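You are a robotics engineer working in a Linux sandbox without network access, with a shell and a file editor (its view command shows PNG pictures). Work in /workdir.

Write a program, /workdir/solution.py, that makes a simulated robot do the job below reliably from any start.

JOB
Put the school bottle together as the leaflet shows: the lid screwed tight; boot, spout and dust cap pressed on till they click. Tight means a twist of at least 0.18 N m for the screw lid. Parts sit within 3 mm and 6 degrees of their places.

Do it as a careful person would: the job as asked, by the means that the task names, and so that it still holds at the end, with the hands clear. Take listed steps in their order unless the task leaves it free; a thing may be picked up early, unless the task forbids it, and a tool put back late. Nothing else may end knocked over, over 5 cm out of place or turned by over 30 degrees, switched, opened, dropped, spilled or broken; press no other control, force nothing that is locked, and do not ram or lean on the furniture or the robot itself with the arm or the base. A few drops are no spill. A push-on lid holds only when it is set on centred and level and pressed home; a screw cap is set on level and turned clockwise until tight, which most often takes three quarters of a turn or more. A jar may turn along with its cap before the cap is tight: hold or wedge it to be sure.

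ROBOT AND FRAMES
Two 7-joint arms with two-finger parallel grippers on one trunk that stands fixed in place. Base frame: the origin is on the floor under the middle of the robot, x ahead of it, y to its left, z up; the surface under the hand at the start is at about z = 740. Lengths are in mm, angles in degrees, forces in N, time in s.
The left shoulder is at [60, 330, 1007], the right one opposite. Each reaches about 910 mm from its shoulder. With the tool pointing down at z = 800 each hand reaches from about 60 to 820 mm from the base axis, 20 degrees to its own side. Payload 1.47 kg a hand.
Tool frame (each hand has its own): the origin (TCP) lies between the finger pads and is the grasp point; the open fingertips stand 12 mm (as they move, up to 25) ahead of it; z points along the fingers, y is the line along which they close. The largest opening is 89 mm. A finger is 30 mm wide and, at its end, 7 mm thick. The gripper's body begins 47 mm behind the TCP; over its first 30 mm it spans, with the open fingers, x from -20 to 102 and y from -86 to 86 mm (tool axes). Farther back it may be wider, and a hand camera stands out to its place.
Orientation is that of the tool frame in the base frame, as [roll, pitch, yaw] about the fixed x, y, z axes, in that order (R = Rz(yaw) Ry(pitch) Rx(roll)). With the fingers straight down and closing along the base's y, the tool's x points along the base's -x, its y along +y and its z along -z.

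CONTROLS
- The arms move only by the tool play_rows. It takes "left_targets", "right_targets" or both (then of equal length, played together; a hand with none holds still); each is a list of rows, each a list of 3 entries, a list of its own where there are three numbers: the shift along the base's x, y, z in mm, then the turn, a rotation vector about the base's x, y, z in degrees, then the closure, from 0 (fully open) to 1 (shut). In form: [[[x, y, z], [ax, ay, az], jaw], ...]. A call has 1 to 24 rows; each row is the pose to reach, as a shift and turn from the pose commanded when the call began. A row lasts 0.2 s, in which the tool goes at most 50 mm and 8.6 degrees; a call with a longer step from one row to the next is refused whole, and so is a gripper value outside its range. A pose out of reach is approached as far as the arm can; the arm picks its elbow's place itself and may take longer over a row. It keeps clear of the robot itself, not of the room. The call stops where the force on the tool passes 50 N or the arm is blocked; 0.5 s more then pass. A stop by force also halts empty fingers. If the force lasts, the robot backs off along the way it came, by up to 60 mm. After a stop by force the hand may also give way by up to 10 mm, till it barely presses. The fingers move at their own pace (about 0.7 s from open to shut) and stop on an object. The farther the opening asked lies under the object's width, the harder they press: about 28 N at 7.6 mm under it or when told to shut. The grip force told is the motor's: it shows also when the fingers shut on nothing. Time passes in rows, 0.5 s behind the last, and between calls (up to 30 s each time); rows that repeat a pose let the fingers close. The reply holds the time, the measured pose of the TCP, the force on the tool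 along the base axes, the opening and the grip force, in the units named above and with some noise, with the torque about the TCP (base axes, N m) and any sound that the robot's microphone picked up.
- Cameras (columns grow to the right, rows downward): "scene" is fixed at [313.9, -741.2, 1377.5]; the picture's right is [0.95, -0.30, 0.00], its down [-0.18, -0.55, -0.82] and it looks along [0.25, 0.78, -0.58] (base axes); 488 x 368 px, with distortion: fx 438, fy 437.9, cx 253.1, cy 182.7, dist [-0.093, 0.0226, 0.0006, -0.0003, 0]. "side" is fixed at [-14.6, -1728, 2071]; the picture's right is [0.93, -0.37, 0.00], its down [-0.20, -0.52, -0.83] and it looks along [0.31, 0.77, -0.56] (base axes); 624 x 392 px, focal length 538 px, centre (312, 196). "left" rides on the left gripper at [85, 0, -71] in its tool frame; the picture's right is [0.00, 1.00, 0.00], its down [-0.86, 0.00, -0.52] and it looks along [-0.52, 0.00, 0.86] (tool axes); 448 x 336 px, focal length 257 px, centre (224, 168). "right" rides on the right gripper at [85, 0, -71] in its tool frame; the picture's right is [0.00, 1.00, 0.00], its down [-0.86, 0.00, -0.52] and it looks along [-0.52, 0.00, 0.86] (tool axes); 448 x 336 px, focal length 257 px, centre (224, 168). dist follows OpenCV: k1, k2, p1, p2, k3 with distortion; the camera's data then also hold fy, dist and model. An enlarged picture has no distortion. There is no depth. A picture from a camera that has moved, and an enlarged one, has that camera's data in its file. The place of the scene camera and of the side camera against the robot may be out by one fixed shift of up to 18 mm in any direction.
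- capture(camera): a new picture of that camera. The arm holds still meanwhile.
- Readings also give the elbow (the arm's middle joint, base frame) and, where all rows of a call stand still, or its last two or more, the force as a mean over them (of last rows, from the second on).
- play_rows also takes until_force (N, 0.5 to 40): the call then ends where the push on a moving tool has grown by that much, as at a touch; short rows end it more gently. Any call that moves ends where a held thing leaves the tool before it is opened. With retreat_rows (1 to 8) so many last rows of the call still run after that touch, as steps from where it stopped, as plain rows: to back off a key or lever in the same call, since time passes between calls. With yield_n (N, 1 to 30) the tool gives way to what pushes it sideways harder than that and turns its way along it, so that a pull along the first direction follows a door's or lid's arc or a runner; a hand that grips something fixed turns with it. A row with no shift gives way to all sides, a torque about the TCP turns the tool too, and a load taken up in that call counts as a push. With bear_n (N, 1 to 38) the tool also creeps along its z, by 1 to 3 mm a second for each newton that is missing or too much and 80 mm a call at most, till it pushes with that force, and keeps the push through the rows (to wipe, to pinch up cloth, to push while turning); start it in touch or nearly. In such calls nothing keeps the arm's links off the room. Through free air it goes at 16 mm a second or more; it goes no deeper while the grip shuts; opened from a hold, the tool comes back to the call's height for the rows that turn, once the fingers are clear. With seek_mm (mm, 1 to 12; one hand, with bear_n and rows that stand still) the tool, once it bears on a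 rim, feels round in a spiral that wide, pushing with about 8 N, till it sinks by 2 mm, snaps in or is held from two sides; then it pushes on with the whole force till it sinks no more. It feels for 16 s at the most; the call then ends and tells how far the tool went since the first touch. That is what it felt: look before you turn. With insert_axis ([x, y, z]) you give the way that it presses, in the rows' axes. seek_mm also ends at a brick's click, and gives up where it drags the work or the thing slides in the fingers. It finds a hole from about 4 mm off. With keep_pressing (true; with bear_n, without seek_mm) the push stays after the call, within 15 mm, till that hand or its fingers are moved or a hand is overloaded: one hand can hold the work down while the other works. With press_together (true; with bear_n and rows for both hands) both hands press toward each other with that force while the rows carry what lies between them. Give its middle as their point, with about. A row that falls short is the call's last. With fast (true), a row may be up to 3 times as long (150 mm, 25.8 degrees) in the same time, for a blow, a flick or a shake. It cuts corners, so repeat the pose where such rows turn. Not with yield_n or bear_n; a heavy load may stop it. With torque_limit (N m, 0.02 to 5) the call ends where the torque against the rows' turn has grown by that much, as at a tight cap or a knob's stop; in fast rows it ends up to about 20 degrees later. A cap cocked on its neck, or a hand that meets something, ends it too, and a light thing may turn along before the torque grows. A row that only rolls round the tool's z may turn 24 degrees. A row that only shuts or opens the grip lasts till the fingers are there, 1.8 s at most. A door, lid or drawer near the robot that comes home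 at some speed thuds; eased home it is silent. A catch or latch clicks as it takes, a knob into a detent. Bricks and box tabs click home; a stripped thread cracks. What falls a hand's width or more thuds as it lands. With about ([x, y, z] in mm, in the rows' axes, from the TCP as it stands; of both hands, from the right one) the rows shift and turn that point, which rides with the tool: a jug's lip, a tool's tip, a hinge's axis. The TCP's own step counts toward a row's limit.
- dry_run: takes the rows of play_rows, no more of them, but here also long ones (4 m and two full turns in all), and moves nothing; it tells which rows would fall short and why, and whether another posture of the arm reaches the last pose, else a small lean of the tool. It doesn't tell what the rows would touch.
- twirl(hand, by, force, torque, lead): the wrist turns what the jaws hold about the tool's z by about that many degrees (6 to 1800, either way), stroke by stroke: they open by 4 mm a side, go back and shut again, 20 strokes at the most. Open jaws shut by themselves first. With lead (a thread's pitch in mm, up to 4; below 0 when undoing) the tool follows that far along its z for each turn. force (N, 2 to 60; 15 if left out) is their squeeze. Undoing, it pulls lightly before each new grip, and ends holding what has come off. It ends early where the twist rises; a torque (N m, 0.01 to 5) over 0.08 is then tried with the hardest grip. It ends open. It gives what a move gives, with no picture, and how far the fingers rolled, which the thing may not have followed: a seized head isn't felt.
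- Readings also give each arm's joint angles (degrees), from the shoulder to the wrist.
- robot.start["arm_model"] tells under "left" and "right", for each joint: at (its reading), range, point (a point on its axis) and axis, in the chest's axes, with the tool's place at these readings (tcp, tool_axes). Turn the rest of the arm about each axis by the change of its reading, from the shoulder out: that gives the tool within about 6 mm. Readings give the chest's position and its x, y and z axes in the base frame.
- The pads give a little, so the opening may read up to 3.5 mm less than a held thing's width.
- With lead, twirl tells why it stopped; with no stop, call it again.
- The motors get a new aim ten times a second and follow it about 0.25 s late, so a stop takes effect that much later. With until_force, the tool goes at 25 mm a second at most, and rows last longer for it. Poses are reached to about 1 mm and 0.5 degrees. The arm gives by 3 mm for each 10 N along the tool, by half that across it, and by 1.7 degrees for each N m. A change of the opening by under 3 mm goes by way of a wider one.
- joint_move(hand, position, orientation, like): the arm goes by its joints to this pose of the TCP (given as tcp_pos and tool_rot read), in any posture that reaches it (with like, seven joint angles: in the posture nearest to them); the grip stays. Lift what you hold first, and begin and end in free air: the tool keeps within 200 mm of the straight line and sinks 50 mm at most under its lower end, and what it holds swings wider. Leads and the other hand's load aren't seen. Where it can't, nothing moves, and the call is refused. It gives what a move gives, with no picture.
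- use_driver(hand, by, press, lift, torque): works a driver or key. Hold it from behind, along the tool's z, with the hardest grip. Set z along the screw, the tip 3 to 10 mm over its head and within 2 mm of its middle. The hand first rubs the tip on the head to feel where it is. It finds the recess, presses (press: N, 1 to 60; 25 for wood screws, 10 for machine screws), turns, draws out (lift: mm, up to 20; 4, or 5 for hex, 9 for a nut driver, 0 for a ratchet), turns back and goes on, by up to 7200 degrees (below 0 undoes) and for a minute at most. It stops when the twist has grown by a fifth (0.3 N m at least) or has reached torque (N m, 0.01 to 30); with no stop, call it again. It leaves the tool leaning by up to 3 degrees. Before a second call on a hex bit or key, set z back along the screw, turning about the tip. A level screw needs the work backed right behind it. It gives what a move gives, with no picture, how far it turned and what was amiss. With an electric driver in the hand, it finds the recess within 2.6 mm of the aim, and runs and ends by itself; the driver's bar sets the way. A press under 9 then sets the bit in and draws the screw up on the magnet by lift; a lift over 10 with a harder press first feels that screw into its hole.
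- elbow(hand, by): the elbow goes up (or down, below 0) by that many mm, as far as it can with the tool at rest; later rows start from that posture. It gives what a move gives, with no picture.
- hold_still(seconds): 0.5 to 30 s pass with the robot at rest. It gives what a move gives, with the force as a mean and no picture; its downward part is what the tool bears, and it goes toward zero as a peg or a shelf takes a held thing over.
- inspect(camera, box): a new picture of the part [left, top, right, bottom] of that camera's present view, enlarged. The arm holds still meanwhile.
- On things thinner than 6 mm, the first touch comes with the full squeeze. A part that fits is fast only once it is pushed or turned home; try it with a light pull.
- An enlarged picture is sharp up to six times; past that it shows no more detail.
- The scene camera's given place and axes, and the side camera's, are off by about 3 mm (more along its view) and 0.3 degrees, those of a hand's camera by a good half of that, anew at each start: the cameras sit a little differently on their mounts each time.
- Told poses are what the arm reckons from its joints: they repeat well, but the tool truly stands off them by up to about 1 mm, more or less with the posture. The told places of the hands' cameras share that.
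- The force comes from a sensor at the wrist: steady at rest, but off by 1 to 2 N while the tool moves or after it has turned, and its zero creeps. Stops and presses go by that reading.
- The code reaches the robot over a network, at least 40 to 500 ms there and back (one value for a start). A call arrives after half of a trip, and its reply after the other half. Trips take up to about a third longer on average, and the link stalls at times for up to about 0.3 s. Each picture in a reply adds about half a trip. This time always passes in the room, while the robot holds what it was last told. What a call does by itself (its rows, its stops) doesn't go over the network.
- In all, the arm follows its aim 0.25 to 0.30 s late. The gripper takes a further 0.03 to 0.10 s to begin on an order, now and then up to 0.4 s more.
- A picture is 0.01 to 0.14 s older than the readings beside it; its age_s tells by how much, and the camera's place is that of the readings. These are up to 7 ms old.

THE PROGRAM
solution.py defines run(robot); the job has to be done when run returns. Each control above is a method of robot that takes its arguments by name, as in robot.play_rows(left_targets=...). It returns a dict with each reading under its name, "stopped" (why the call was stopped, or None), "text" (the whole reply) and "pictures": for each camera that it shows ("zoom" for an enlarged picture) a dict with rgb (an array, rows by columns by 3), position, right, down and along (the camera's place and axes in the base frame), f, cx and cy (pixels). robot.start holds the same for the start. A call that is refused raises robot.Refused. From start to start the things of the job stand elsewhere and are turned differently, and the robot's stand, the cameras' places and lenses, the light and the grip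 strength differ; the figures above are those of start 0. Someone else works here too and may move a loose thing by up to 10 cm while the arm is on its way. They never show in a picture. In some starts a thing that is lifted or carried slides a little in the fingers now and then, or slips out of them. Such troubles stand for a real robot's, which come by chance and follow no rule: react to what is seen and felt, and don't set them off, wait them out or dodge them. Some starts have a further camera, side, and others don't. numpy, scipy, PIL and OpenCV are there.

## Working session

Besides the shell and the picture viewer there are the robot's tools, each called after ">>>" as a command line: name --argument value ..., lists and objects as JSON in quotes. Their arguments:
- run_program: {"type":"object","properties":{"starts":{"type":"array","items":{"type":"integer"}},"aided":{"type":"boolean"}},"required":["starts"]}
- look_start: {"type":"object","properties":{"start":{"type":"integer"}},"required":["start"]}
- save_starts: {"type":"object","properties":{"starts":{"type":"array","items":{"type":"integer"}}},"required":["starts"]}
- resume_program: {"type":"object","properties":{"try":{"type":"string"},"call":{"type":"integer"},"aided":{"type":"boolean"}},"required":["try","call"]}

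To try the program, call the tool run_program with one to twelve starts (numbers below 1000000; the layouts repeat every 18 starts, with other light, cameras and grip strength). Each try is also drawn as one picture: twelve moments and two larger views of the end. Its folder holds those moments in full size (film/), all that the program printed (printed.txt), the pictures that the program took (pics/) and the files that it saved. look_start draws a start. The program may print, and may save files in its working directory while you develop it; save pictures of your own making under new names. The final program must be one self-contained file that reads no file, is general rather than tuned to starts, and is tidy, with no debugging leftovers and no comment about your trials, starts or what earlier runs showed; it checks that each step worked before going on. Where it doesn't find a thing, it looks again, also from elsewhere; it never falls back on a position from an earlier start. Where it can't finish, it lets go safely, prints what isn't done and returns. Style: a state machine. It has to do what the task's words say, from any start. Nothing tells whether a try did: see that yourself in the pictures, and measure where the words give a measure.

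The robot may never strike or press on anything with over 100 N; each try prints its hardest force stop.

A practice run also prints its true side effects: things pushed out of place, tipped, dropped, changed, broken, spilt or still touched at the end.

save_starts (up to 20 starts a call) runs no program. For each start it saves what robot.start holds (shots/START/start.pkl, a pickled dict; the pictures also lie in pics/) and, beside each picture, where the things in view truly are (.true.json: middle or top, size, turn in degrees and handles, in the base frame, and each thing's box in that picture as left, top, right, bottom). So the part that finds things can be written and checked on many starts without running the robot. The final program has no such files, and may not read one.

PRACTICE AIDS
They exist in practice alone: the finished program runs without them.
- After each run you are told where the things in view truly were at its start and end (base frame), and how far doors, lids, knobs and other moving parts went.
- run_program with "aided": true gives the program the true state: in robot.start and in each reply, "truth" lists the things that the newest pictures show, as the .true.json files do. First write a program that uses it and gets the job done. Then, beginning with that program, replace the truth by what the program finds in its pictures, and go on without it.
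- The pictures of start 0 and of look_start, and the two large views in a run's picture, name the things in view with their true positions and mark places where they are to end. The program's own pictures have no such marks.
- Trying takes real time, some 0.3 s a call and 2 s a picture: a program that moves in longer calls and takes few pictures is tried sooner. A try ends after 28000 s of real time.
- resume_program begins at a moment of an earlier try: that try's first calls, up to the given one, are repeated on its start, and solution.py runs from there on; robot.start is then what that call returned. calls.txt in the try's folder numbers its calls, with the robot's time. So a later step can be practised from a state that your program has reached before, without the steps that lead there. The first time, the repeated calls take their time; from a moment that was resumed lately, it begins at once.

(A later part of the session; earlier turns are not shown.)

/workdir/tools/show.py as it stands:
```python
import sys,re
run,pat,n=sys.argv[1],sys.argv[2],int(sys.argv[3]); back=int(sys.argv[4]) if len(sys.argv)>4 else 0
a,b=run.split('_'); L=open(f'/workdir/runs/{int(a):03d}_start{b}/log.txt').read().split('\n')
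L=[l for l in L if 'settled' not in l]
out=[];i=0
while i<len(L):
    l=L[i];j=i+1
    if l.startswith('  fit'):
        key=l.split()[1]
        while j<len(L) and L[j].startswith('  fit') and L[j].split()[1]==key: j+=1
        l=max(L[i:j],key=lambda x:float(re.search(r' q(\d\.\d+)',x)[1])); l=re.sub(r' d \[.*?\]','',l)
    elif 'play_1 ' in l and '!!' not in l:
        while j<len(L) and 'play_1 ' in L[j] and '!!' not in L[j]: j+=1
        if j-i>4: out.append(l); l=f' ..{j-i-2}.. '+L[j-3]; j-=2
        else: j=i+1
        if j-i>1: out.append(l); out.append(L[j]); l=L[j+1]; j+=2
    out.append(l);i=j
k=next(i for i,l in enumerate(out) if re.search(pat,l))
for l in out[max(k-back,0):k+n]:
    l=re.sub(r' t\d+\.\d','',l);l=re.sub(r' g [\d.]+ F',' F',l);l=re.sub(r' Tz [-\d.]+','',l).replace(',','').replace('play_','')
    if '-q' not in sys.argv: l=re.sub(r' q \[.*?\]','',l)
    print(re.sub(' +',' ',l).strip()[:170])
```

```bash
cd /workdir && python3 tools/show.py 40_151 "SET_ON spout right #476" 90 0 | cut -c1-240 | head -130; tail -30 runs/040_start151/printed.txt | cut -c1-200
```

```text
SET_ON spout right #476
#477 r 4 [408.2 169.7 967.7] [179.9 -0.1 50.0] w 28.3 F [0.3 -0.2 -0.6]
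fit136 #479 spout q0.59 n145 at [408.5 170.3 955.9] tilt 0.9 err [-0.5 -0.7 17.9] true tilt 179
#480 r 5 [408.2 170.9 957.5] [179.9 -0.4 50.0] w 28.3 F [-0.1 -0.3 0.8] !! stopped in row 5 (right hand): the force on the tool changed by as much as was asked; the comma
PRINT SET_ON: stopped in row 5 (right hand): the force on the tool changed by as much as was asked
RECOVER spout right #480
#481 r 1 [407.8 170.2 964.3] [179.9 -0.4 50.0] w 28.3 F [0.1 -0.1 -0.4]
fit137 #483 spout q0.52 n147 at [408.2 169.6 952.7] tilt 1.3 err [-0.8 -1.4 17.7] true tilt 179
PUT_DOWN spout right #483
#484 r 15 [489.5 -1.5 787.9] [180.0 -0.3 30.2] w 28.3 F [-0.2 0.1 0.0]
#485 r 1 [490.0 -0.6 785.6] [180.0 -0.2 30.2] w 28.3 F [-0.2 0.0 0.0]
..4.. #488 r 1 [490.4 0.5 785.0] [-179.9 -0.5 30.3] w 28.3 F [-2.2 -0.6 8.7]
#489 r 1 [489.8 -0.6 785.1] [-179.9 -0.4 30.2] w 28.3 F [0.0 0.4 0.7]
#490 r 1 [490.5 -0.3 784.8] [-179.9 -0.4 30.2] w 45.6 F [0.0 0.0 0.1]
#491 r 5 [489.8 -0.9 855.1] [-179.9 -0.4 30.2] w 45.6 F [0.0 0.3 0.3]
PLAN spout right #491
APPROACH spout right #491
#492 r 1 [489.8 -0.9 854.6] [-179.9 -0.4 30.2] w 45.6 F [0.1 0.0 -0.3]
#493 r 3 [490.0 -1.6 962.3] [-179.9 -0.4 30.2] w 45.6 F [-0.1 -0.1 0.0]
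#494 r 1 [490.2 0.2 961.7] [179.8 0.0 30.3] w 45.6 F [0.0 0.1 -0.4]
#495 r 4 [490.3 0.3 838.2] [179.8 0.0 30.3] w 45.6 F [-0.2 0.0 0.3]
fit143 #497 spout q0.62 n132 at [479.9 -10.1 751.9] tilt 118.4 err [-10.1 -9.1 -4.1] true tilt 180
PLAN spout right #497
#498 r 4 [489.3 -0.4 961.2] [179.8 0.0 30.2] w 45.2 F [-0.2 -0.1 0.2]
#499 r 14 [299.1 -470.3 1079.5] [-179.5 0.0 -42.5] w 45.6 F [-0.2 -0.2 -0.1]
APPROACH spout left #499
#500 l 1 [299.9 469.2 1080.2] [179.8 0.0 130.1] w 45.2 F [-0.8 1.3 -1.0]
#501 l 14 [448.6 -36.7 970.2] [-179.9 -28.3 40.8] w 45.2 F [-0.5 0.2 0.1]
#502 l 4 [447.9 -37.2 830.6] [-179.9 -28.3 40.8] w 45.2 F [-0.3 0.3 0.1]
#503 l elbow0 [447.7 -37.7 830.3] [-179.9 -28.4 40.8] w 45.2 F [-0.9 -0.1 -0.3] !! left hand out of reach approached as far as the arm can: row 1
fit145 #505 spout q0.60 n146 at [490.8 -0.4 756.3] tilt 0.0 err [0.8 0.6 0.3] true tilt 180
PLAN spout left #505
#506 l 4 [447.6 -37.5 969.1] [-180.0 -28.2 40.8] w 45.2 F [-0.5 -0.1 0.0]
#507 l 14 [299.6 469.9 1079.3] [179.8 0.2 130.0] w 45.2 F [-1.1 0.8 -0.9]
#508 l joint0 [300.1 469.8 1079.5] [179.8 0.1 129.8] w 45.2 F [-1.1 0.7 -1.3]
APPROACH spout left #508
#509 l 1 [299.9 469.8 1079.3] [179.9 0.0 129.9] w 45.2 F [-1.2 0.8 -1.4]
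#510 l 14 [491.0 -0.9 961.8] [179.8 0.0 70.3] w 45.2 F [-0.8 0.3 0.0]
#511 l 4 [490.1 -1.1 838.1] [179.9 0.0 69.9] w 45.2 F [-0.2 -0.3 0.2]
fit154 #513 spout q0.64 n131 at [489. -14.1 752. ] tilt 118.0 err [ -1. -13.1 -4. ] true tilt 180
PLAN spout left #513
APPROACH spout left #513
#514 l 1 [490.4 -0.8 838.4] [179.8 0.1 69.9] w 45.2 F [-1.0 -0.1 -0.1]
#515 l 4 [490.2 -0.2 964.5] [179.8 0.1 70.0] w 45.2 F [-0.4 0.1 -0.7]
#516 l 2 [495.1 -11.8 965.0] [-175.7 2.0 82.7] w 45.2 F [-0.7 0.6 -0.5]
#517 l 4 [495.6 -11.3 837.6] [-175.7 2.0 82.6] w 45.2 F [-0.7 0.5 -0.4]
fit156 #519 spout q0.61 n127 at [489.8 -13.4 752.5] tilt 118.7 err [ -0.2 -12.4 -3.5] true tilt 180
PLAN spout left #519
APPROACH spout left #519
#520 l 1 [495.6 -11.4 837.6] [-175.8 2.0 82.6] w 45.2 F [-0.6 0.4 -0.4]
#521 l 4 [495.6 -11.2 964.3] [-175.8 2.0 82.6] w 45.2 F [-0.5 0.5 -0.6]
#522 l 2 [490.7 -10.1 964.1] [-180.0 0.1 90.2] w 45.2 F [-0.5 0.5 -0.3]
#523 l 4 [489.9 -9.8 836.1] [-179.9 0.1 90.2] w 45.2 F [-0.5 0.1 -0.5]
fit166 #525 spout q0.63 n132 at [494. -13.6 752. ] tilt 118.0 err [ 4. -12.6 -4. ] true tilt 180
GRASP spout left #525
#526 l 1 [494.4 -11.8 829.2] [-180.0 0.2 90.2] w 45.2 F [-0.9 0.6 -0.5]
#527 l 12 [493.9 -12.4 770.5] [-179.9 0.1 90.2] w 45.2 F [0.3 -0.4 -0.1]
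fit170 #529 spout q0.66 n136 at [493. -12.9 756. ] tilt 89.7 err [ 3. -11.9 0. ] true tilt 180
PRINT GRASP: the spout is not between the fingers
RECOVER spout left #529
#530 l 1 [493.9 -12.4 770.9] [-180.0 0.2 90.2] w 45.2 F [0.4 -0.5 -0.4]
#531 l 1 [493.9 -12.4 770.9] [-180.0 0.2 90.2] w 45.2 F [0.3 -0.4 -0.2]
#532 l 5 [493.6 -11.9 840.3] [-180.0 0.2 90.2] w 45.2 F [0.0 0.1 -0.2]
FIND_STACK spout left #532
#533 l 4 [492.9 -11.7 961.4] [-180.0 0.2 90.1] w 45.2 F [0.0 -0.1 -0.3]
#534 l 9 [389.4 291.7 1068.0] [179.7 -0.2 120.0] w 45.2 F [-0.1 0.3 -0.3]
fit174 #537 spout q0.29 n119 at [599.4 58. 924.3] tilt 0.0 err [109.4 59. 168.3] true tilt 180
fit175 #538 spout q0.29 n154 at [488.4 90.1 924.3] tilt 0.0 err [ -1.6 91.1 168.3] true tilt 180
fit176 #539 lid q0.98 n123 at [410.7 172. 897.3] tilt 0.0 err [1.7 0. 0.3] true tilt 0
SURVEY spout left #539
#540 l 1 [389.4 291.7 1067.9] [179.7 -0.2 120.0] w 88.8 F [-0.2 0.1 -0.3]
#541 l 4 [520.5 229.4 1100.1] [-179.6 -0.2 89.8] w 88.8 F [0.0 -0.2 -0.2]
fit180 #544 spout q0.71 n138 at [491.3 -15.6 751.6] tilt 117.2 err [ 1.3 -14.6 -4.4] true tilt 180
fit182 #545 dust cap q0.70 n222 at [363. 50.7 763.8] tilt 0.0 err [ 2. -0.3 -0.2] true tilt 0
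#546 l 21 [495.5 16.1 970.0] [-179.9 0.2 -76.4] w 88.8 F [0.1 0.1 0.1]
#547 l 3 [491.1 -14.8 951.1] [180.0 0.3 -100.1] w 88.8 F [-0.3 0.3 -0.4]
#548 l 3 [491.7 -14.6 832.8] [180.0 0.3 -100.0] w 88.8 F [-0.1 0.0 -0.3]
#551 l 15 [490.7 -14.4 833.2] [-180.0 0.2 20.0] w 88.8 F [0.5 -0.8 0.7]
fit189 #553 spout q0.98 n267 at [490.9 -0.7 755.3] tilt 178.5 err [ 0.9 0.3 -0.7] true tilt 180
#554 l 3 [490.8 -14.3 949.8] [179.9 0.2 19.8] w 88.8 F [0.5 -0.7 0.5]
#555 l 14 [299.8 469.8 1080.0] [179.9 -0.1 91.9] w 88.8 F [-0.2 -0.5 0.1]
#556 r 1 [299.5 -469.8 1079.6] [-179.7 0.0 -42.4] w 88.8 F [-0.1 -0.1 0.4]
#557 r 8 [520.8 -269.7 1100.4] [179.6 -0.2 -90.1] w 88.8 F [0.5 -0.1 0.3]
PLAN spout right #559
#560 r 8 [299.2 -470.0 1079.2] [180.0 0.4 -127.5] w 88.8 F [0.6 0.1 0.9]
APPROACH spout left #560
#561 l 1 [299.8 470.0 1080.0] [180.0 -0.1 91.8] w 45.6 F [-0.1 -0.3 0.2]
#562 l 21 [472.7 169.7 1006.3] [141.2 -18.8 -61.9] w 45.6 F [0.0 -1.3 0.7]
#563 l 8 [538.4 55.4 977.5] [179.5 -58.9 -129.6] w 45.6 F [-0.9 -0.3 -0.2]
#564 l 5 [538.3 54.5 802.3] [179.5 -58.9 -129.6] w 45.6 F [-0.6 -0.3 -0.2]
The lid bears 0.34 N m.; CARRY: stopped in row 17 (right hand): the held thing left the tool; SET_ON: stopped in row 5 (right hand): the force on the tool changed by as much as was ask x3; GRASP: the 
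```

```bash
cd /workdir && cat src/10_parts.py src/50_scene.py
```

```text
# ---------------------------------------------------------------- the parts

@dataclass(frozen=True)
class Colour:
    """A ray in the plane of log(red / green), log(blue / green), from the table's own tint."""
    hue: float
    spread: float
    strength: float
    or_dark: bool = False


NAVY = Colour(100, 26, 0.40)
PURPLE = Colour(50, 22, 0.40)
RED = Colour(-15, 20, 0.72)
ORANGE = Colour(-51, 15, 0.85)
YELLOW = Colour(-77, 15, 0.70)
GREEN = Colour(-111, 20, 0.65)
SKY = Colour(162, 28, 0.36)
WHITE = Colour(-45, 60, 0.13)
HOLLOW = replace(YELLOW, or_dark=True)


@dataclass(frozen=True)
class Shape:
    """Convex pieces on one axis, each a list of (radius, height) circles."""
    name: str
    colour: Colour
    pieces: tuple
    bare: tuple = ()  # pieces of another colour
    bore: float = 0.0  # radius of a hole that one sees through
    rests: tuple = ((0, 0),)  # how it may be found: the tilt of its axis, and how far above the table

    @cached_property
    def profile(self):
        return np.vstack(self.pieces + self.bare)

    @property
    def radius(self):
        return self.profile[:, 0].max()

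    @property
    def height(self):
        return self.profile[:, 1].max()

    @property
    def middle(self):
        return (self.profile[:, 1].min() + self.height) / 2

    @property
    def span(self):
        """Radius of a ball round its middle that holds it."""
        return length(self.profile - [0, self.middle]).max()

    def lowest(self, pose):
        return np.min(pose.point(self.profile[:, 1])[:, 2] - self.profile[:, 0] * length(pose.axis[:2]))

    def resting(self, spot, axis, raised=0.0):
        """Its pose with the middle over a spot, on the table or that far above it."""
        pose = Pose(spot - self.middle * axis, axis)
        return pose.shifted(UP * (TABLE_Z + raised - self.lowest(pose)))


def drum(radius, low, high):
    return (radius, low), (radius, high)


WAVE_HEIGHTS = np.arange(28, 52)  # of the print on the bottle
ON_PEG = 17.4  # the drying stand holds the two rings this far above the table


def tilts(*angles):
    return tuple((angle, 0) for angle in angles)


BOOT = Shape("boot", NAVY, (((31.5, 0), (32.1, 0.8), (32.1, 25.7)),), rests=tilts(0, 90))
BOTTLE = Shape("bottle", YELLOW, (((26.4, 0), (28, 2), (28, 120.6), (26.8, 121.6)),),
               bare=(drum(20, 121.6, 145.5),), rests=tilts(0, 90))
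RING = Shape("carry ring", RED, (drum(26.95, 0, 8.1),), bore=21.5, rests=((0, ON_PEG), (0, 0)))
STRAW = Shape("straw", SKY, (drum(4, 0, 122), ((14.4, 122), (16.8, 125), (16.8, 129)), drum(20.15, 129, 132.1),
                             ((5.9, 132.1), (5.9, 148.7), (4.6, 150.1))), rests=tilts(83))
SEAL = Shape("sealing ring", ORANGE, (drum(19, 0, 4.5),), bore=7.0, rests=((0, ON_PEG), (0, 0)))
LID = Shape("lid", GREEN, (drum(25.95, 0, 25), drum(20.5, 25, 31), ((10, 31), (10, 40), (9, 41))),
            rests=tilts(0, 90, 141, 180))
SPOUT = Shape("spout", WHITE, (drum(14.2, 0, 13), ((14.1, 13), (5.5, 18)), ((5.5, 18), (5, 30), (4, 31.1))),
              rests=tilts(0, 90, 118))
CAP = Shape("dust cap", PURPLE, (((25, 0), (24.9, 42.5), (24, 44.4), (20.2, 47.6)),), rests=tilts(0, 90, 180))

MOUTH = Shape("bottle's mouth", HOLLOW, (((17.4, 145.3),),))
FLANGE = Shape("straw's flange", SKY, STRAW.pieces[2:])
BODY = replace(BOTTLE, name="bottle's body", pieces=(((28, 20.7),) + BOTTLE.pieces[0][2:],))
SEEN_FROM_ABOVE = {BOTTLE: MOUTH, STRAW: FLANGE}  # what shows of these parts once they are in the stack
SEEN_FROM_ASIDE = {BOTTLE: BODY, STRAW: FLANGE}


@dataclass(frozen=True)
class Step:
    """One picture of the leaflet."""
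    part: Shape
    width: float  # of the part where it is gripped
    grip_low: float  # the fingers reach down to this height on the part
    pitches: tuple  # angles between fingers and axis, the best first; above 0 the camera is on the foot's side
    seat: float  # height of its foot above the table once it is set on
    onto: Shape = None  # the part of the stack that it is lined up with
    push: float = 1.5  # the most that it is pressed with
    clicks: bool = False

    @property
    def opening(self):
        return self.width + FINGER_ROOM


FINGER_ROOM = 17.0  # the fingers open this much wider than a part
FIRM_PUSH = 30.0
ANY_PITCH = (0,) + tuple(sign * angle for angle in (4, 8, 13, 18, 30, 45, 60, 75, 90, 120) for sign in (-1, 1))
STEPS = (
    Step(BOOT, 64, 5, ANY_PITCH, 0),
    Step(BOTTLE, 56, 98, ANY_PITCH, 5, BOOT, push=12, clicks=True),
    Step(RING, 54, -0.2, (0,), 126.8, BOTTLE),
    Step(STRAW, 11.8, 134.2, (83, 90, 72, 60), 21.5, BOTTLE),
    Step(SEAL, 38, -3, (0,), 153.8, STRAW),
    Step(LID, 52, 6, ANY_PITCH, 143, SEAL, push=4.5),
    Step(SPOUT, 28.4, 2.5, ANY_PITCH, 168.7, LID, push=FIRM_PUSH, clicks=True),
    Step(CAP, 50, 16, ANY_PITCH, 162.7, LID, push=FIRM_PUSH, clicks=True),
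)
STEP_OF = {step.part: step for step in STEPS}
LID_TIGHT_SEAT = 136.8
THREAD_PITCH = 4.0
TIGHTENING_TORQUE, PROOF_TORQUE = 0.40, 0.26


# ---------------------------------------------------------------- what stands where

LOOP_REACH = 55.0
STANDOFF = 70.0  # the hand lines up this far from a grip and goes straight in from there
MAP = np.moveaxis(np.mgrid[260:900:5, -460:465:5, TABLE_Z:TABLE_Z + 1], 0, -1)[:, :, 0]


def clouds(shape, pose):
    """Points on each convex piece of a part."""
    found = []
    for piece in shape.pieces + shape.bare:
        radii, heights = np.transpose(piece)
        levels = np.linspace(heights[0], heights[-1], int(np.ptp(heights) / 10) + 2)
        rings = zip(np.interp(levels, heights, radii), levels)
        found.append(circles(rings, pose, int(radii.max()) + 2).reshape(-1, 3))
    if pose.loop is not None:
        grid = np.mgrid[27:LOOP_REACH + 1:7, -14:15:7, 0:9:8].reshape(3, -1).T
        found.append(pose.foot + grid @ [pose.loop, np.cross(pose.axis, pose.loop), pose.axis])
    return found


def surface(shape, pose):
    return np.vstack(clouds(shape, pose))


def on_peg(pose):
    return pose is not None and abs(pose.foot[2] - TABLE_Z - ON_PEG) < 8


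class Scene:
    def __init__(self):
        self.loose = {}  # the parts that lie about, with their poses
        self.fitted = {}  # the parts of the stack, from the boot up
        self.site = None  # where the stack's axis meets the table
        self.stand = np.zeros((0, 3))
        self.seen_as_table = np.zeros(MAP.shape[:2], bool)
        self.wall_foot, self.wall_normal = np.array([900.0, 0, TABLE_Z]), np.array([-1.0, 0, 0])

    def note_table(self, view):
        """Maps the bare table; where it ends at the back, the leaflet leans away from the robot."""
        pixels = view.project(MAP)
        red, blue, light = (sample(view.logs[..., k], pixels) - view.tint[k] for k in range(3))
        bare = (np.hypot(red, blue) < 0.09) & (light > -0.7) & view.shows(pixels)
        self.seen_as_table |= ndimage.binary_opening(bare, np.ones((4, 4)))
        middle = np.abs(MAP[0, :, 1]) <= 130
        ys, ends = MAP[0, middle, 1], np.max(MAP[:, middle, 0] * self.seen_as_table[:, middle], axis=0)
        usual = np.abs(ends - np.sort(ends)[len(ends) // 2]) < 30
        if usual.sum() > 20:
            slope, foot = np.polyfit(ys[usual], ends[usual], 1)
            self.wall_foot, self.wall_normal = np.array([foot, 0, TABLE_Z]), unit([-1, slope, 0.4])

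    def table_margin(self, points):
        """How far the points lie inside the table's edge; below 0 they lie outside."""
        table = ndimage.binary_fill_holes(ndimage.binary_closing(np.pad(self.seen_as_table, 12), np.ones((9, 9))))
        depth = ndimage.distance_transform_edt(table) - ndimage.distance_transform_edt(~table)
        return 5 * sample(depth, ((np.atleast_2d(points) - MAP[0, 0]) / 5 + 12)[:, 1::-1])

    def note_part(self, shape, pose):
        """The rings on their pegs also tell where the drying stand's plate and post are."""
        before, self.loose[shape] = self.loose.get(shape), pose
        if shape is SEAL and on_peg(before) and on_peg(pose):
            self.stand = self.stand + pose.foot - before.foot
        rings = [self.loose[ring].foot for ring in (RING, SEAL) if on_peg(self.loose.get(ring))]
        if len(rings) == 2 and abs(length(rings[1] - rings[0]) - 76) < 10:
            ahead, origin = bearing(heading(rings[1] - rings[0])), at_height(rings[1], TABLE_Z)
            plate = np.mgrid[-110:101:10, -35:36:10, 8:9].reshape(3, -1).T @ [ahead, np.cross(UP, ahead), UP]
            post = circles([(11, z) for z in range(10, 61, 10)], Pose(80 * ahead, UP), 10)
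            peg = circles([(19, 28)], Pose(-76 * ahead, UP), 16)
            self.stand = origin + np.vstack([plate, post.reshape(-1, 3), peg[0]])

    def could_be_at(self, shape, spot, beyond_edge):
        on_stand = len(self.stand) and length(self.stand[:, :2] - spot[:2]).min() < 8
        in_front = dot(spot - self.wall_foot, self.wall_normal) > 0
        return in_front and self.table_margin(spot)[0] > -beyond_edge and not (shape is SPOUT and on_stand)

    def free_spot(self, point, radius):
        """The spot of bare table, with that much room round it, that is nearest to a point."""
        spots = MAP.reshape(-1, 3)
        room = np.minimum(KDTree(self.obstacles()[:, :2]).query(spots[:, :2])[0], self.table_margin(spots))
        return spots[np.argmin(length((spots - point)[:, :2]) + IMPOSSIBLE * (room < radius))]

    def move_site(self, point):
        shift = at_height(point, TABLE_Z) - self.site
        self.site = self.site + shift
        self.fitted = {shape: pose.shifted(shift) for shape, pose in self.fitted.items()}

    def seated(self, height, loop=None):
        return Pose(self.site + height * UP, UP, loop)

    @property
    def stack_top(self):
        return max([TABLE_Z] + [pose.foot[2] + shape.height for shape, pose in self.fitted.items()])

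    def obstacles(self, *but):
        parts = {**self.loose, **self.fitted}
        return np.vstack([self.stand] + [surface(shape, pose) for shape, pose in parts.items() if shape not in but])

    @property
    def ceiling(self):
        return np.max(self.obstacles()[:, 2], initial=TABLE_Z + 60)

    def low_route(self, arm, goal):
        """Waypoints that keep a load no higher than the things under it ask, so that it has not far to fall."""
        path, obstacles = self.bowed(arm, arm.route(arm.aim, goal, stride=25)), self.obstacles()
        floor = min(arm.aim.position[2], goal.position[2])
        levels = np.full(len(path.position), floor)
        for level in np.arange(floor, self.ceiling + 200, 8):
            tools = Tool(path.position * [1, 1, 0] + level * UP, path.rotation)
            tight = self.clearance(tools, arm.boxes, obstacles) < 16
            if not tight.any():
                break
            levels[tight] = level + 8
        levels = ndimage.maximum_filter1d(np.r_[floor, levels], 3)
        return [arm.eased(Tool(at_height(tool.position, level), tool.rotation))
                for tool, level in zip([arm.aim, *path], levels)] + [goal]

    def bowed(self, arm, path):
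        """The path, bent sideways so that the load passes over bare table as much as it can."""
        share = np.linspace(0, 1, len(path.position) + 1)[1:]
        bow = np.outer(np.sin(np.pi * share), np.cross(UP, path.position[-1] - arm.aim.position))
        things = KDTree(self.obstacles()[:, :2])

        def risk(tools):
            spots = tools.outward(arm.in_hand.point([arm.held.middle]))[:, 0]
            over_things = things.query(spots[:, :2])[0] < arm.held.radius + 5
            risks = 1 + 6 * over_things + 6 * (self.table_margin(spots) < 45) + strain(arm.shoulder, tools) / 20
            return np.sum(risks * length(np.diff(tools.position, axis=0, prepend=[arm.aim.position])[:, :2]))

        return min((path.shifted(depth * bow) for depth in np.linspace(-0.6, 0.6, 13)), key=risk)

    def clearance(self, tools, boxes, obstacles):
        """The least gap between the boxes and the obstacles, the table or the leaflet, for an array of poses."""
        points = tools.outward(corners(boxes).reshape(-1, 3))
        over_table = points[..., 2] - TABLE_Z
        over_table[:, :16] = 30 * (over_table[:, :16] + 1)  # the fingertips may come right down to it
        gap = np.minimum(over_table, dot(points - self.wall_foot, self.wall_normal)).min(axis=1)
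        local = tools.inward(obstacles).astype(np.float32)
        for low, high in np.swapaxes(boxes, 1, 2).astype(np.float32):
            outside = np.maximum(np.maximum(low - local, local - high), 0)
            gap = np.minimum(gap, np.sqrt(np.einsum("npk,npk->np", outside, outside).min(axis=1, initial=1e6)))
        return gap
```

```bash
cd /workdir && sed -n 1,330p src/70_job.py
```

```text
# ---------------------------------------------------------------- the job

class State(Enum):
    SURVEY = auto()
    CALIBRATE = auto()
    PLAN = auto()
    APPROACH = auto()
    GRASP = auto()
    CARRY = auto()
    SET_ON = auto()
    CHECK = auto()
    PRESS = auto()
    STEADY = auto()
    SCREW = auto()
    PUT_DOWN = auto()
    RECOVER = auto()
    RESCUE = auto()
    FIND_STACK = auto()
    MAKE_ROOM = auto()
    GIVE_UP = auto()
    LET_GO = auto()
    FINISH = auto()
    END = auto()


WAY_OUT = {State.GIVE_UP: State.LET_GO, State.LET_GO: State.FINISH, State.FINISH: State.END}

# Where the hands look from: x, y, and the heading of the tool's x, which the camera looks away from.
STATIONS = (("left", 520, 230, 90), ("right", 520, -270, -90), ("right", 420, -140, -150), ("right", 600, -150, -40),
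            ("right", 520, -230, 90), ("right", 480, -480, 90), ("left", 420, 110, 150), ("left", 600, 150, 40),
            ("left", 520, 190, -90), ("left", 480, 440, -90))
STATION_HEIGHT = 1100.0
SNAG_PUSH = 7.0  # a part that needs more than this on the way to its place has jammed
MOST_JAMS = 3  # with one grip
MOST_ATTEMPTS = 24  # plans, recoveries and searches at one step


class Job:
    def __init__(self, robot):
        self.link = Link(robot)
        self.arms = {side: Arm(self.link, side) for side in ("left", "right")}
        self.arm = self.arms["left"]  # the arm at work
        self.holder = None  # the arm that steadies the bottle
        self.scene = Scene()
        self.grip = None  # where the tool takes the part
        self.placing = None  # where the tool is when the part sits
        self.pressed = False  # whether the part has been pushed with the fingertips
        self.lid_tight = False
        self.finished = 0  # steps that are done and checked
        self.attempts = [0] * len(STEPS)
        self.jams = 0

    def run(self):
        state = State.SURVEY
        while state is not State.END:
            if state in (State.PLAN, State.RECOVER, State.FIND_STACK):
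                self.attempts[self.finished] += 1
                state = state if self.attempts[self.finished] <= MOST_ATTEMPTS else State.GIVE_UP
            try:
                state = getattr(self, state.name.lower())()
            except Setback as setback:
                print(f"{state.name}: {setback}")
                cramped = isinstance(setback, NoRoom) and state in (State.PLAN, State.STEADY)
                state = WAY_OUT.get(state, State.MAKE_ROOM if cramped else State.RECOVER)
        missing = ", ".join(step.part.name for step in STEPS[self.finished:])
        print(f"Not done: {missing}." if missing else "The bottle is put together.")

    @property
    def step(self):
        return STEPS[self.finished]

    # ------------------------------------------------------------ finding the parts

    def survey(self):
        """Looks over the table from one place after another until all loose parts are found."""
        scene, part, missing = self.scene, self.step.part, [step.part for step in STEPS[self.finished:]]
        for number, (side, x, y, yaw) in enumerate(STATIONS):
            if number >= 2 and not missing:
                break
            arm = self.take_turn(self.arms[side])
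            arm.open(FULL_OPENING)
            arm.travel(arm.eased(Tool(np.array([x, y, STATION_HEIGHT]), turned(yaw * UP) @ TOOL_DOWN)), scene.ceiling)
            view = arm.look()
            scene.note_table(view)
            fits = {shape: self.spot(view, shape, shape.rests, 70 if number < 4 else 400) for shape in missing}
            if any(self.attempts) and fits.get(part) and fits[part].quality < SURE_FIT:
                fits[part] = self.examine(part, fits[part])
            for shape, fit in fits.items():
                if fit and fit.quality > GOOD_FIT:
                    scene.note_part(shape, fit.pose)
                    missing.remove(shape)
        for shape in missing:
            scene.loose.pop(shape, None)
        if part in missing:
            self.attempts[self.finished] += MOST_ATTEMPTS // 2
            raise Setback(f"the {part.name} is nowhere to be seen")
        return State.PLAN if all(arm.calibrated for arm in self.arms.values()) else State.CALIBRATE

    def spot(self, view, shape, rests, beyond_edge=70):
        """The best fit, in an enlarged picture, of a part that is somewhere in a wide view."""
        def allowed(spot):
            return length((spot - view.position)[:2]) < 520 and self.scene.could_be_at(shape, spot, beyond_edge)

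        fits = []
        for poses in guesses(view, shape, rests, allowed)[:3]:
            enlarged = self.arm.look_at(shape, poses[0], margin=20)
            fits.append(best_fit(refit([enlarged], shape, pose, height_doubt=0.3) for pose in poses))
            if fits[-1].quality > GOOD_FIT:
                return fits[-1]
        return best_fit(fits) if fits else None

    def examine(self, shape, doubtful):
        """Measures a part from two sides, however it lies."""
        point = doubtful.pose.point(shape.middle)
        tour = min(([choose_vantage(self.scene, arm, point, 60 + shape.span, 0, twist) for twist in (-60, 60)]
                    for arm in self.arms.values()), key=total_cost)
        if total_cost(tour) >= IMPOSSIBLE:
            return doubtful
        views = self.look_around(tour, shape, doubtful.pose, margin=30)
        on_ends = [shape.resting(point, turned([tilt, 0, 0]) @ UP, raised)
                   for tilt, raised in shape.rests if tilt % 180 == 0]
        resting = best_fit(refit(views, shape, pose) for pose in [doubtful.pose] + on_ends)
        askew = fit_askew(views, shape, point, 90 if shape.bore else 180)
        return resting if resting.quality > askew.quality - 0.12 else askew

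    def look_around(self, tour, shape, pose, margin=10):
        arm, views = self.take_turn(tour[0].arm), []
        for choice in tour:
            self.go(best_of([choice], f"to look at the {shape.name}").tool)
            views.append(arm.look_at(shape, pose, margin))
        return views

    def look_at(self, shape, pose, **options):
        view = self.arm.look_at(shape, pose, **options)
        if shape is RING:  # the bottle's neck may hide its far side
            view.hidden |= view.hull_mask(clouds(BOTTLE, self.scene.fitted[BOTTLE])[-1:])
        return view

    def measure(self, shape, expected, doubt=8.0, least=GOOD_FIT):
        fit = refit([self.arm.look_at(shape, expected)], shape, expected, doubt)
        if fit.quality < least:
            raise Setback(f"the {shape.name} is not seen where it was")
        return fit.pose

    def calibrate(self):
        for arm in (self.arm, self.other(self.arm)):
            if not arm.calibrated:
                self.take_turn(arm)
                arm.mount, arm.calibrated = self.measure_mount(), True
        return State.SURVEY

    def measure_mount(self):
        """How the camera sits on the hand, from views of one part from all sides."""
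        arm, scene = self.arm, self.scene
        first = 115 if arm.twist > 0 else -115
        stances = ((170, 40, first), (80, 10, first), (80, 10, 0), (80, 10, -first), (215, -20, -first))
        tours = [(shape, [choose_vantage(scene, arm, pose.point(shape.middle), *stance) for stance in stances])
                 for shape, pose in scene.loose.items() if shape in (BOOT, SEAL, LID, CAP) and pose.tilt < 2]
        tours.sort(key=lambda pair: total_cost(pair[1]))
        shape, tour = tours[self.attempts[0] // 2 % len(tours)]
        views = self.look_around(tour, shape, scene.loose[shape])

        def remount(values):
            for view in views:
                view.remount(values[6:])

        spreads = (8, 8, 0.3, 0.05, 0.05, 0.05) + (2, 2, 3, 0.2, 0.2, 0.3)
        fit = fit_outline(views, shape, loosened(scene.loose[shape], 0), spreads, prepare=remount)
        if fit.quality < GOOD_FIT:
            raise Setback(f"the views of the {shape.name} do not agree")
        return fit.values[6:]

    # ------------------------------------------------------------ picking a part up

    def plan(self):
        scene, part = self.scene, self.step.part
        if part in scene.fitted:
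            return State.STEADY
        if part not in scene.loose or not all(arm.calibrated for arm in self.arms.values()):
            return State.SURVEY
        if part is BOOT:
            scene.site = choose_site(scene, self.arms.values(), BOOT)
            if length((scene.site - scene.loose[BOOT].foot)[:2]) < 3:
                del scene.loose[BOOT]
                scene.fitted[BOOT] = scene.seated(0)
                return self.advance()
        if all(reach_at(arm, scene.site) < 12 for arm in self.arms.values()):
            raise NoRoom("the stack stands too far away")
        choice = choose_grip(scene, [self.arm, self.other(self.arm)], self.step)
        self.take_turn(choice.arm)
        self.grip = choice.tool
        return State.APPROACH

    def approach(self):
        """Lines up over the part and measures it from there."""
        self.arm.open(self.step.opening)
        self.arm.travel(self.arm.eased(self.grip.backed(STANDOFF)), self.scene.ceiling)
        return State.GRASP if self.aim_grip(doubt=8) else State.PLAN

    def aim_grip(self, doubt, **options):
        """Moves the planned grip to where the part is now seen; false if that is too far for the plan to hold."""
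        part, old = self.step.part, self.grip
        expected = self.scene.loose[part]
        view = self.look_at(part, expected, **options)
        fit = refit([view], part, expected, doubt)
        if fit.quality < SURE_FIT and part.lowest(expected) < TABLE_Z + 30:
            others = guesses(view, part, part.rests, lambda spot: length(spot - expected.point(part.middle)) < 40)
            fit = best_fit([fit] + [refit([view], part, pose) for poses in others[:1] for pose in poses])
        if fit.quality < (FAIR_FIT if part is BOTTLE else GOOD_FIT):
            raise Setback(f"the {part.name} is not seen where it was")
        self.scene.note_part(part, fit.pose)
        self.grip = old.holding(old.relative(expected), fit.pose)
        return length(self.grip.position - old.position) < 8 and angle_between(expected.axis, fit.pose.axis) < 15

    def grasp(self):
        arm, step, scene, part = self.arm, self.step, self.scene, self.step.part
        near = self.grip.shifted(2.5 * (scene.loose[part].axis + UP))
        arm.move(near.backed(STANDOFF - 12))
        arm.move(near, stride=5, until_force=8)
        if not self.aim_grip(doubt=3, at_load=True):
            raise Setback(f"the {part.name} is not between the fingers")
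        arm.move(self.grip)
        arm.settle(self.grip)
        arm.open(0)
        if not arm.grips(step.width):
            raise Setback(f"the fingers stopped at {arm.opening:.0f} mm, which is not the {part.name}'s width")
        seen = arm.tool.relative(scene.loose.pop(part))
        arm.held, arm.in_hand = part, replace(seen, foot=seen.foot * [1, 0, 1], axis=unit(seen.axis * [1, 0, 1]))
        arm.held_width, self.jams, self.link.clicked = arm.opening, 0, False
        if self.pressed and self.holds_fast():
            self.link.clicked = True
            arm.release(step.opening, STANDOFF)
            return State.CHECK
        self.pressed = False
        arm.move(arm.aim.shifted(26 * UP), stride=6)
        return State.CARRY

    # ------------------------------------------------------------ fitting it

    def carry(self):
        """Brings the part beside the top of the stack, and measures the stack from there."""
        arm, step, scene = self.arm, self.step, self.scene
        choice = choose_placing(scene, arm, step, arm.in_hand, arm.tool.position)
        blocks_view = step.part is BOTTLE and arm.in_hand.axis[0] < -0.35
        if blocks_view or choice.cost >= NEW_GRIP_COST:
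            return State.PUT_DOWN
        self.placing = choice.tool
        if step.onto:
            if angle_between(self.placing.z, -UP) < 25:
                aside = 66 if step.part is BOTTLE else 50
                beside = self.over_stack().shifted(-aside * unit(rejected(self.placing.x, UP)))
            else:
                beside = self.vantage(110 - min(step.part.span, 35), 45)
            arm.follow(scene.low_route(arm, arm.eased(beside)))
            mark = SEEN_FROM_ABOVE.get(step.onto, step.onto)
            fit = refit([arm.look_at(mark, scene.fitted[step.onto])], mark, scene.fitted[step.onto])
            if fit.quality < GOOD_FIT:
                return State.FIND_STACK
            scene.move_site(fit.pose.point(mark.middle))
        return State.SET_ON

    def set_on(self):
        arm, step, scene = self.arm, self.step, self.scene
        arm.follow(scene.low_route(arm, self.over_stack()))
        self.measure_load()
        arm.move(self.over_stack(6), stride=4, until_force=8)
        arm.settle(self.over_stack(6))
        gap = self.lower(self.placing, step.push)
        if not self.link.clicked and gap > (4 if step.clicks else 9):
            raise Setback(f"the {step.part.name} stops {gap:.0f} mm above its place")
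        arm.release(step.opening, STANDOFF)
        return State.CHECK

    def over_stack(self, gap=22):
        """The tool's pose that has the part's foot that far above the stack."""
        self.placing = self.placing.holding(self.arm.in_hand, self.scene.seated(self.step.seat))
        return self.placing.shifted(UP * (self.scene.stack_top + gap - TABLE_Z - self.step.seat))

    def measure_load(self):
        """Follows a part that has slid or turned between the pads."""
        arm, part, pivot = self.arm, self.step.part, self.step.grip_low + 5
        view = arm.look_at(part, arm.load, at_load=True)
        tool, expected = arm.tool, arm.load
        spreads = (4, 0.5, 4, 3 if part.height < 10 else 0.5, 4, 0.5)
        starts = [loosened(expected, pivot, tool.rotation)(np.array([0, 0, 0, 0, angle, 0]))
                  for angle in np.unique(np.linspace(0, arm.droop, 8))]
        fit = max((fit_outline([view], part, loosened(start, pivot, tool.rotation), spreads) for start in starts),
                  key=lambda fit: fit.quality - 0.02 * abs(fit.values[4]))
        slid = np.abs((fit.pose.point(pivot) - expected.point(pivot)) @ tool.rotation)
        swung = angle_between(fit.pose.axis, expected.axis) > (1.5 if part.height > 100 else 5)
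        if fit.quality > FAIR_FIT and (slid[0] > 1.2 or slid[2] > 1.8 or swung):
            arm.in_hand = tool.relative(fit.pose)

    def lower(self, goal, push, overshoot=8):
        """Goes down in small steps until the load is felt to sit or heard to click; tells how far above the goal."""
        arm = self.arm
        start, unloaded = arm.tool.position[2], arm.push
        for _ in range(90):
            gap, felt = arm.tool.position[2] - goal.position[2], arm.push - unloaded
            limit = np.select([gap > 3.5 + push / 12, gap > -4], [SNAG_PUSH, push], min(push, SNAG_PUSH))
            if self.link.clicked or felt > limit:
                return gap
            if gap < -overshoot:
                break
            entering = arm.tool.position[2] > start - 14
            arm.nudge(goal, lowering=2.0 if entering else np.clip(gap - 14, 1.5, 15))
        raise Setback(f"nothing is felt under the {self.step.part.name}")

    def press(self):
        """Pushes with the fingertips on a part that stands in its place but has not clicked."""
        arm, scene, part = self.arm, self.scene, self.step.part
        opening = 30 if part is BOTTLE else 0
        tools = grips_around(Pose(scene.loose[part].foot, UP), opening, part.height, 0)
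        touch = cheapest(scene, arm, tools, 0.0, opening, scene.obstacles(part, *scene.fitted)).tool
        self.go(touch.backed(40))
        arm.open(opening)
        arm.move(touch.backed(6), stride=10)
        self.pressed = True
        del scene.loose[part]
        self.lower(touch, FIRM_PUSH)
        arm.move(arm.tool)
        arm.move(arm.aim.backed(40), stride=10)
        arm.open(self.step.opening)
        return State.CHECK

    def holds_fast(self):
        """A light pull on the gripped part: if it is fast, the one under it is seen to come along."""
        arm, under, gripped = self.arm, self.step.onto, self.arm.aim
        pose, rises = self.scene.fitted[under], []
        for lift in (6, 0):
```

```bash
cd /workdir && sed -n 331,620p src/70_job.py
```

```text
            arm.move(gripped.shifted(lift * UP), stride=2)
            fit = fit_outline([arm.look_at(under, pose)], under, lambda values: pose.shifted(values * UP), [5])
            rises.append(fit.values[0])
        return rises[0] - rises[1] > 3

    def check(self):
        """Looks from two places whether the part sits where it belongs."""
        step, scene, part = self.step, self.scene, self.step.part
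        shape = SEEN_FROM_ABOVE.get(part, part)
        expected = scene.seated(LID_TIGHT_SEAT if part is LID and self.lid_tight else step.seat)
        views = []
        for aside in (0, 70):
            self.go(self.vantage(max(expected.foot[2] + part.height - scene.stack_top, 0) + 55, aside))
            views.append(self.look_at(shape, expected, margin=14))
        fit = fit_outline(views, shape, loosened(expected, shape.middle), (4, 4, 4, 4, 4, 0.01))
        if fit.quality < 0.7:
            fit = best_fit([fit, fit_askew(views, shape, expected.point(shape.middle + 8), 50)])
        off = fit.pose.point(shape.middle) - expected.point(shape.middle)
        if fit.quality < GOOD_FIT or length(off) > 35:
            return State.FIND_STACK
        lowest = LID_TIGHT_SEAT - step.seat if part is LID and not self.lid_tight else 0
        lined_up = length(off[:2]) < 8 and fit.pose.tilt < 5.5
        in_place = lined_up and lowest - 5 < off[2] < 2.8
        sits = self.link.clicked if step.clicks else in_place or self.lid_tight
        if not sits:
            print(f"CHECK: the {part.name} is loose, {off[2]:.1f} mm above its place, tilted by {fit.pose.tilt:.0f}")
            scene.note_part(part, fit.pose)
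            return State.PRESS if step.clicks and lined_up and off[2] < 6 and not self.pressed else State.PLAN
        scene.move_site(fit.pose.point(shape.middle))
        scene.fitted[part] = scene.seated(expected.foot[2] - TABLE_Z, fit.pose.loop)
        return State.PLAN if part is LID and not (self.lid_tight and in_place) else self.advance()

    def advance(self):
        self.finished += 1
        self.link.clicked = self.pressed = False
        return State.PLAN if self.finished < len(STEPS) else State.FINISH

    # ------------------------------------------------------------ screwing the lid

    def steady(self):
        """One hand takes the bottle from the side, so that it cannot turn along with the lid."""
        self.take_bottle(choose_hold(self.scene, self.arms.values()))
        self.arm = self.other(self.holder)
        return State.SCREW

    def take_bottle(self, choice):
        arm, expected = self.take_turn(choice.arm), self.scene.fitted[BOTTLE]
        self.park(arm)
        arm.open(FULL_OPENING)
        arm.travel(choice.tool.backed(1.5 * STANDOFF), self.scene.ceiling)
        if length(self.measure(BODY, expected, least=0.3).foot - expected.foot) > 8:
            raise Setback("the bottle is not seen where it was")
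        self.holder = arm
        arm.move(choice.tool, stride=5, until_force=8)
        arm.settle(choice.tool)
        arm.open(0)
        if not arm.grips(STEP_OF[BOTTLE].width):
            raise Setback("the hand has not got the bottle")

    def screw(self):
        """Screws the lid tight; one that has come tight above its seat is undone for a new try."""
        arm, scene, step = self.arm, self.scene, self.step
        grip = choose_turning(scene, arm).tool
        arm.open(step.opening)
        arm.travel(arm.eased(grip.backed(STANDOFF)), scene.ceiling + 40)
        pose = self.measure(LID, scene.fitted[LID])
        grip = grip.shifted(at_height(pose.foot - scene.site, 0))
        scene.move_site(pose.foot)
        arm.move(grip.backed(45))
        arm.move(grip, stride=5, until_force=8)
        arm.settle(grip)
        if self.lid_tight:
            self.lid_tight = False
            arm.twirl(by=-540, force=40, lead=-THREAD_PITCH)
        else:
            self.tighten()
        arm.release(step.opening, STANDOFF)
        self.let_bottle_go()
        del scene.fitted[LID]
        return State.CHECK

    def tighten(self):
        for _ in range(3):
            if self.arm.twirl(by=720, torque=TIGHTENING_TORQUE, lead=THREAD_PITCH):
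                break
        torque = self.try_lid()
        if torque < PROOF_TORQUE:
            raise Setback(f"the lid bears only {torque:.2f} N m")
        print(f"The lid bears {torque:.2f} N m.")
        self.lid_tight = True

    def try_lid(self):
        """The twist that the lid bears when it is turned on by a few degrees."""
        arm = self.arm
        unloaded, torque = arm.reading("ft_torque")[2], 0.0
        arm.open(0)
        for _ in range(8):
            if torque > PROOF_TORQUE or not arm.grips(STEP_OF[LID].width):
                break
            arm.move(Tool(arm.aim.position, turned(-0.7 * UP) @ arm.aim.rotation))
            torque = arm.reading("ft_torque")[2] - unloaded
        return torque

    def let_bottle_go(self):
        holder = self.holder
        self.park(self.other(holder))
        self.arm, self.holder = holder, None
        holder.release(FULL_OPENING, 1.5 * STANDOFF)

    # ------------------------------------------------------------ when something has gone wrong

    def recover(self):
        """Gets the hands clear, with the part if they still have it."""
        arm, scene, part = self.arm, self.scene, self.step.part
        arm.aim = arm.tool
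        if arm.has_load and not self.link.clicked:
            return State.RESCUE if arm.slipped else self.recover_load()
        self.free_hands()
        self.take_turn(self.arm)
        scene.fitted.pop(part, None)
        return State.CHECK if scene.fitted and part not in scene.loose else State.FIND_STACK

    def recover_load(self):
        arm = self.arm
        self.jams += 1
        arm.follow(self.scene.low_route(arm, arm.aim)[:1])
        self.take_turn(arm)
        self.measure_load()
        return State.CARRY if self.jams < MOST_JAMS else State.PUT_DOWN

    def rescue(self):
        """A part that the fingers have caught again is barely held. The tall bottle is stood up right there."""
        arm, part = self.arm, self.step.part
        arm.held_width, self.jams = arm.opening, MOST_JAMS
        self.measure_hanging_load()
        top = arm.load.point(part.height)
        spot = self.scene.free_spot(top, part.radius + 18)
        if part is not BOTTLE or arm.load.tilt > 30 or length((spot - top)[:2]) > 30:
            return State.PUT_DOWN
        resting = arm.tool.holding(arm.in_hand, Pose(spot, UP))
        arm.move(Tool(at_height(resting.position, arm.tool.position[2] + 4), resting.rotation), stride=5)
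        return self.leave_on_table(resting)

    def measure_hanging_load(self):
        """Finds how a part hangs that has slid down the fingers; if that doesn't show, it counts as hanging lowest."""
        arm, part = self.arm, self.step.part
        tips_at = dot(fingertip(arm.opening) * UP - arm.in_hand.foot, arm.in_hand.axis)
        arm.in_hand = arm.in_hand.shifted((tips_at - part.height - 5) * arm.in_hand.axis)
        view = arm.look_at(part, arm.load, at_load=True)
        hung = loosened(arm.load, part.height, arm.tool.rotation)
        starts = [hung(np.array([0, 0, -rise, about_x, about_y, 0]))
                  for rise, about_x, about_y in itertools.product((8, 24), (-12, 0, 12), (-12, 0, 12))]
        fits = [fit_outline([view], part, loosened(start, part.height), (8, 8, 10, 10, 10, 10)) for start in starts]
        covers = [np.sum((view.patches(part) - 0.4) * silhouette(view, part, fit.pose)) for fit in fits]
        fit = fits[np.argmax(covers)]  # by area, as the edges of a print would mislead
        if max(covers) > 0 and fit.quality > 0.2:
            arm.in_hand = arm.tool.relative(fit.pose)

    def free_hands(self):
        arm = self.arm
        low = arm.tool.position[2] < self.scene.ceiling + 60
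        arm.release(max(arm.opening, self.step.opening), STANDOFF if low and arm is not self.holder else 0)
        if self.holder:
            self.let_bottle_go()

    def find_stack(self):
        """Finds the stack again; the part in work may be on it, in the hand or lying about."""
        arm, scene, old = self.arm, self.scene, self.scene.site
        found = self.search_stack() if scene.fitted else old
        if found is None:
            return State.PUT_DOWN if arm.held else State.SURVEY
        scene.move_site(found)
        if arm.held:
            return State.CARRY
        return State.CHECK if self.step.part not in scene.loose and length(scene.site - old) > 5 else State.SURVEY

    def search_stack(self):
        scene, step = self.scene, self.step
        parts = scene.fitted if self.arm.held else {**scene.fitted, step.part: scene.seated(step.seat)}
        for point in at_height(scene.site, scene.stack_top) + 50 * bearing(np.array([60, 180, 300])):
            self.go(choose_vantage(scene, self.arm, point, 150, -90).tool)
            view = self.arm.look()
            for part, pose in reversed(parts.items()):
                shape = SEEN_FROM_ASIDE.get(part, part)
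                fit = self.spot(view, shape, ((0, shape.lowest(pose) - TABLE_Z),))
                if fit and fit.quality > (FAIR_FIT if shape is BODY else GOOD_FIT):
                    return fit.pose.foot
        print("FIND_STACK: the parts that are put together are not seen standing")
        return None

    def put_down(self):
        """Lays the held part on a free spot, from where it can be taken anew."""
        arm, scene = self.arm, self.scene
        resting = choose_resting(scene, arm, choose_site(scene, self.arms.values(), arm.held)).tool
        arm.follow(scene.low_route(arm, resting.shifted(20 * UP)))
        return self.leave_on_table(resting)

    def leave_on_table(self, resting):
        arm = self.arm
        self.lower(resting, 1.5, overshoot=35)
        self.scene.note_part(arm.held, resting.carried(arm.in_hand))
        arm.release(arm.opening + FINGER_ROOM, STANDOFF)
        return State.PLAN

    def make_room(self):
        """Takes the stack to a better place, as it stands in the way or out of reach."""
        scene, arms = self.scene, self.arms.values()
        if BOTTLE not in scene.fitted:
            scene.fitted, self.finished = {}, 0
            return State.SURVEY
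        shift = choose_site(scene, arms, BOOT) - scene.site
        if length(shift) < 15:
            raise Setback("there is no better place for the bottle")
        self.take_bottle(choose_slide(scene, arms, shift))
        for leg in (4 * UP, shift, -4 * UP):
            self.holder.move(self.holder.aim.shifted(leg), stride=5, until_force=15)
        scene.move_site(scene.site + shift)
        self.let_bottle_go()
        return State.PLAN

    def give_up(self):
        self.arm.aim = self.arm.tool
        if self.arm.has_load:
            self.put_down()
        return State.LET_GO

    def let_go(self):
        """Frees the hands; a part for which no spot was found is first lowered onto what is under it."""
        arm = self.arm
        if arm.has_load:
            drop = arm.held.lowest(arm.load) - TABLE_Z
            with suppress(Setback):
                arm.move(arm.tool.shifted(-drop * UP), stride=5, until_force=4)
        self.free_hands()
        return State.FINISH

    def finish(self):
        for arm in (self.arm, self.other(self.arm)):
            self.park(arm)
        return State.END

    # ------------------------------------------------------------ getting about

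    def other(self, arm):
        return self.arms["right" if arm.side == "left" else "left"]

    def park(self, arm):
        place = np.array([300.0, 470.0 * arm.sign, 1080.0])
        if length(arm.tool.position - place) > 60:
            yaw = heading(place - arm.shoulder) + np.clip(arm.twist, -100, 100)
            arm.travel(Tool(place, turned(yaw * UP) @ TOOL_DOWN), self.scene.ceiling)
        if arm.wound_up:
            with suppress(Setback):
                arm.unwind()

    def take_turn(self, arm):
        """Only one arm is over the table at a time."""
        self.park(self.other(arm))
        if arm.wound_up:
            self.park(arm)
        self.arm = arm
        return arm

    def vantage(self, distance, aside):
        top = at_height(self.scene.site, self.scene.stack_top)
        return best_of([choose_vantage(self.scene, self.arm, top, distance, aside)], "to look at the stack").tool

    def go(self, goal):
        """Moves the hand: straight where that is short and clear, else over the top."""
        arm = self.arm
        path = arm.route(arm.tool, goal, stride=15)
        if length(goal.position - arm.tool.position) < 170 \
                and self.scene.clearance(path, arm.boxes, self.scene.obstacles()).min() > 12:
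            arm.move(goal)
            arm.raise_elbow()
        else:
            arm.travel(goal, self.scene.ceiling)


def run(robot):
    Job(robot).run()
```

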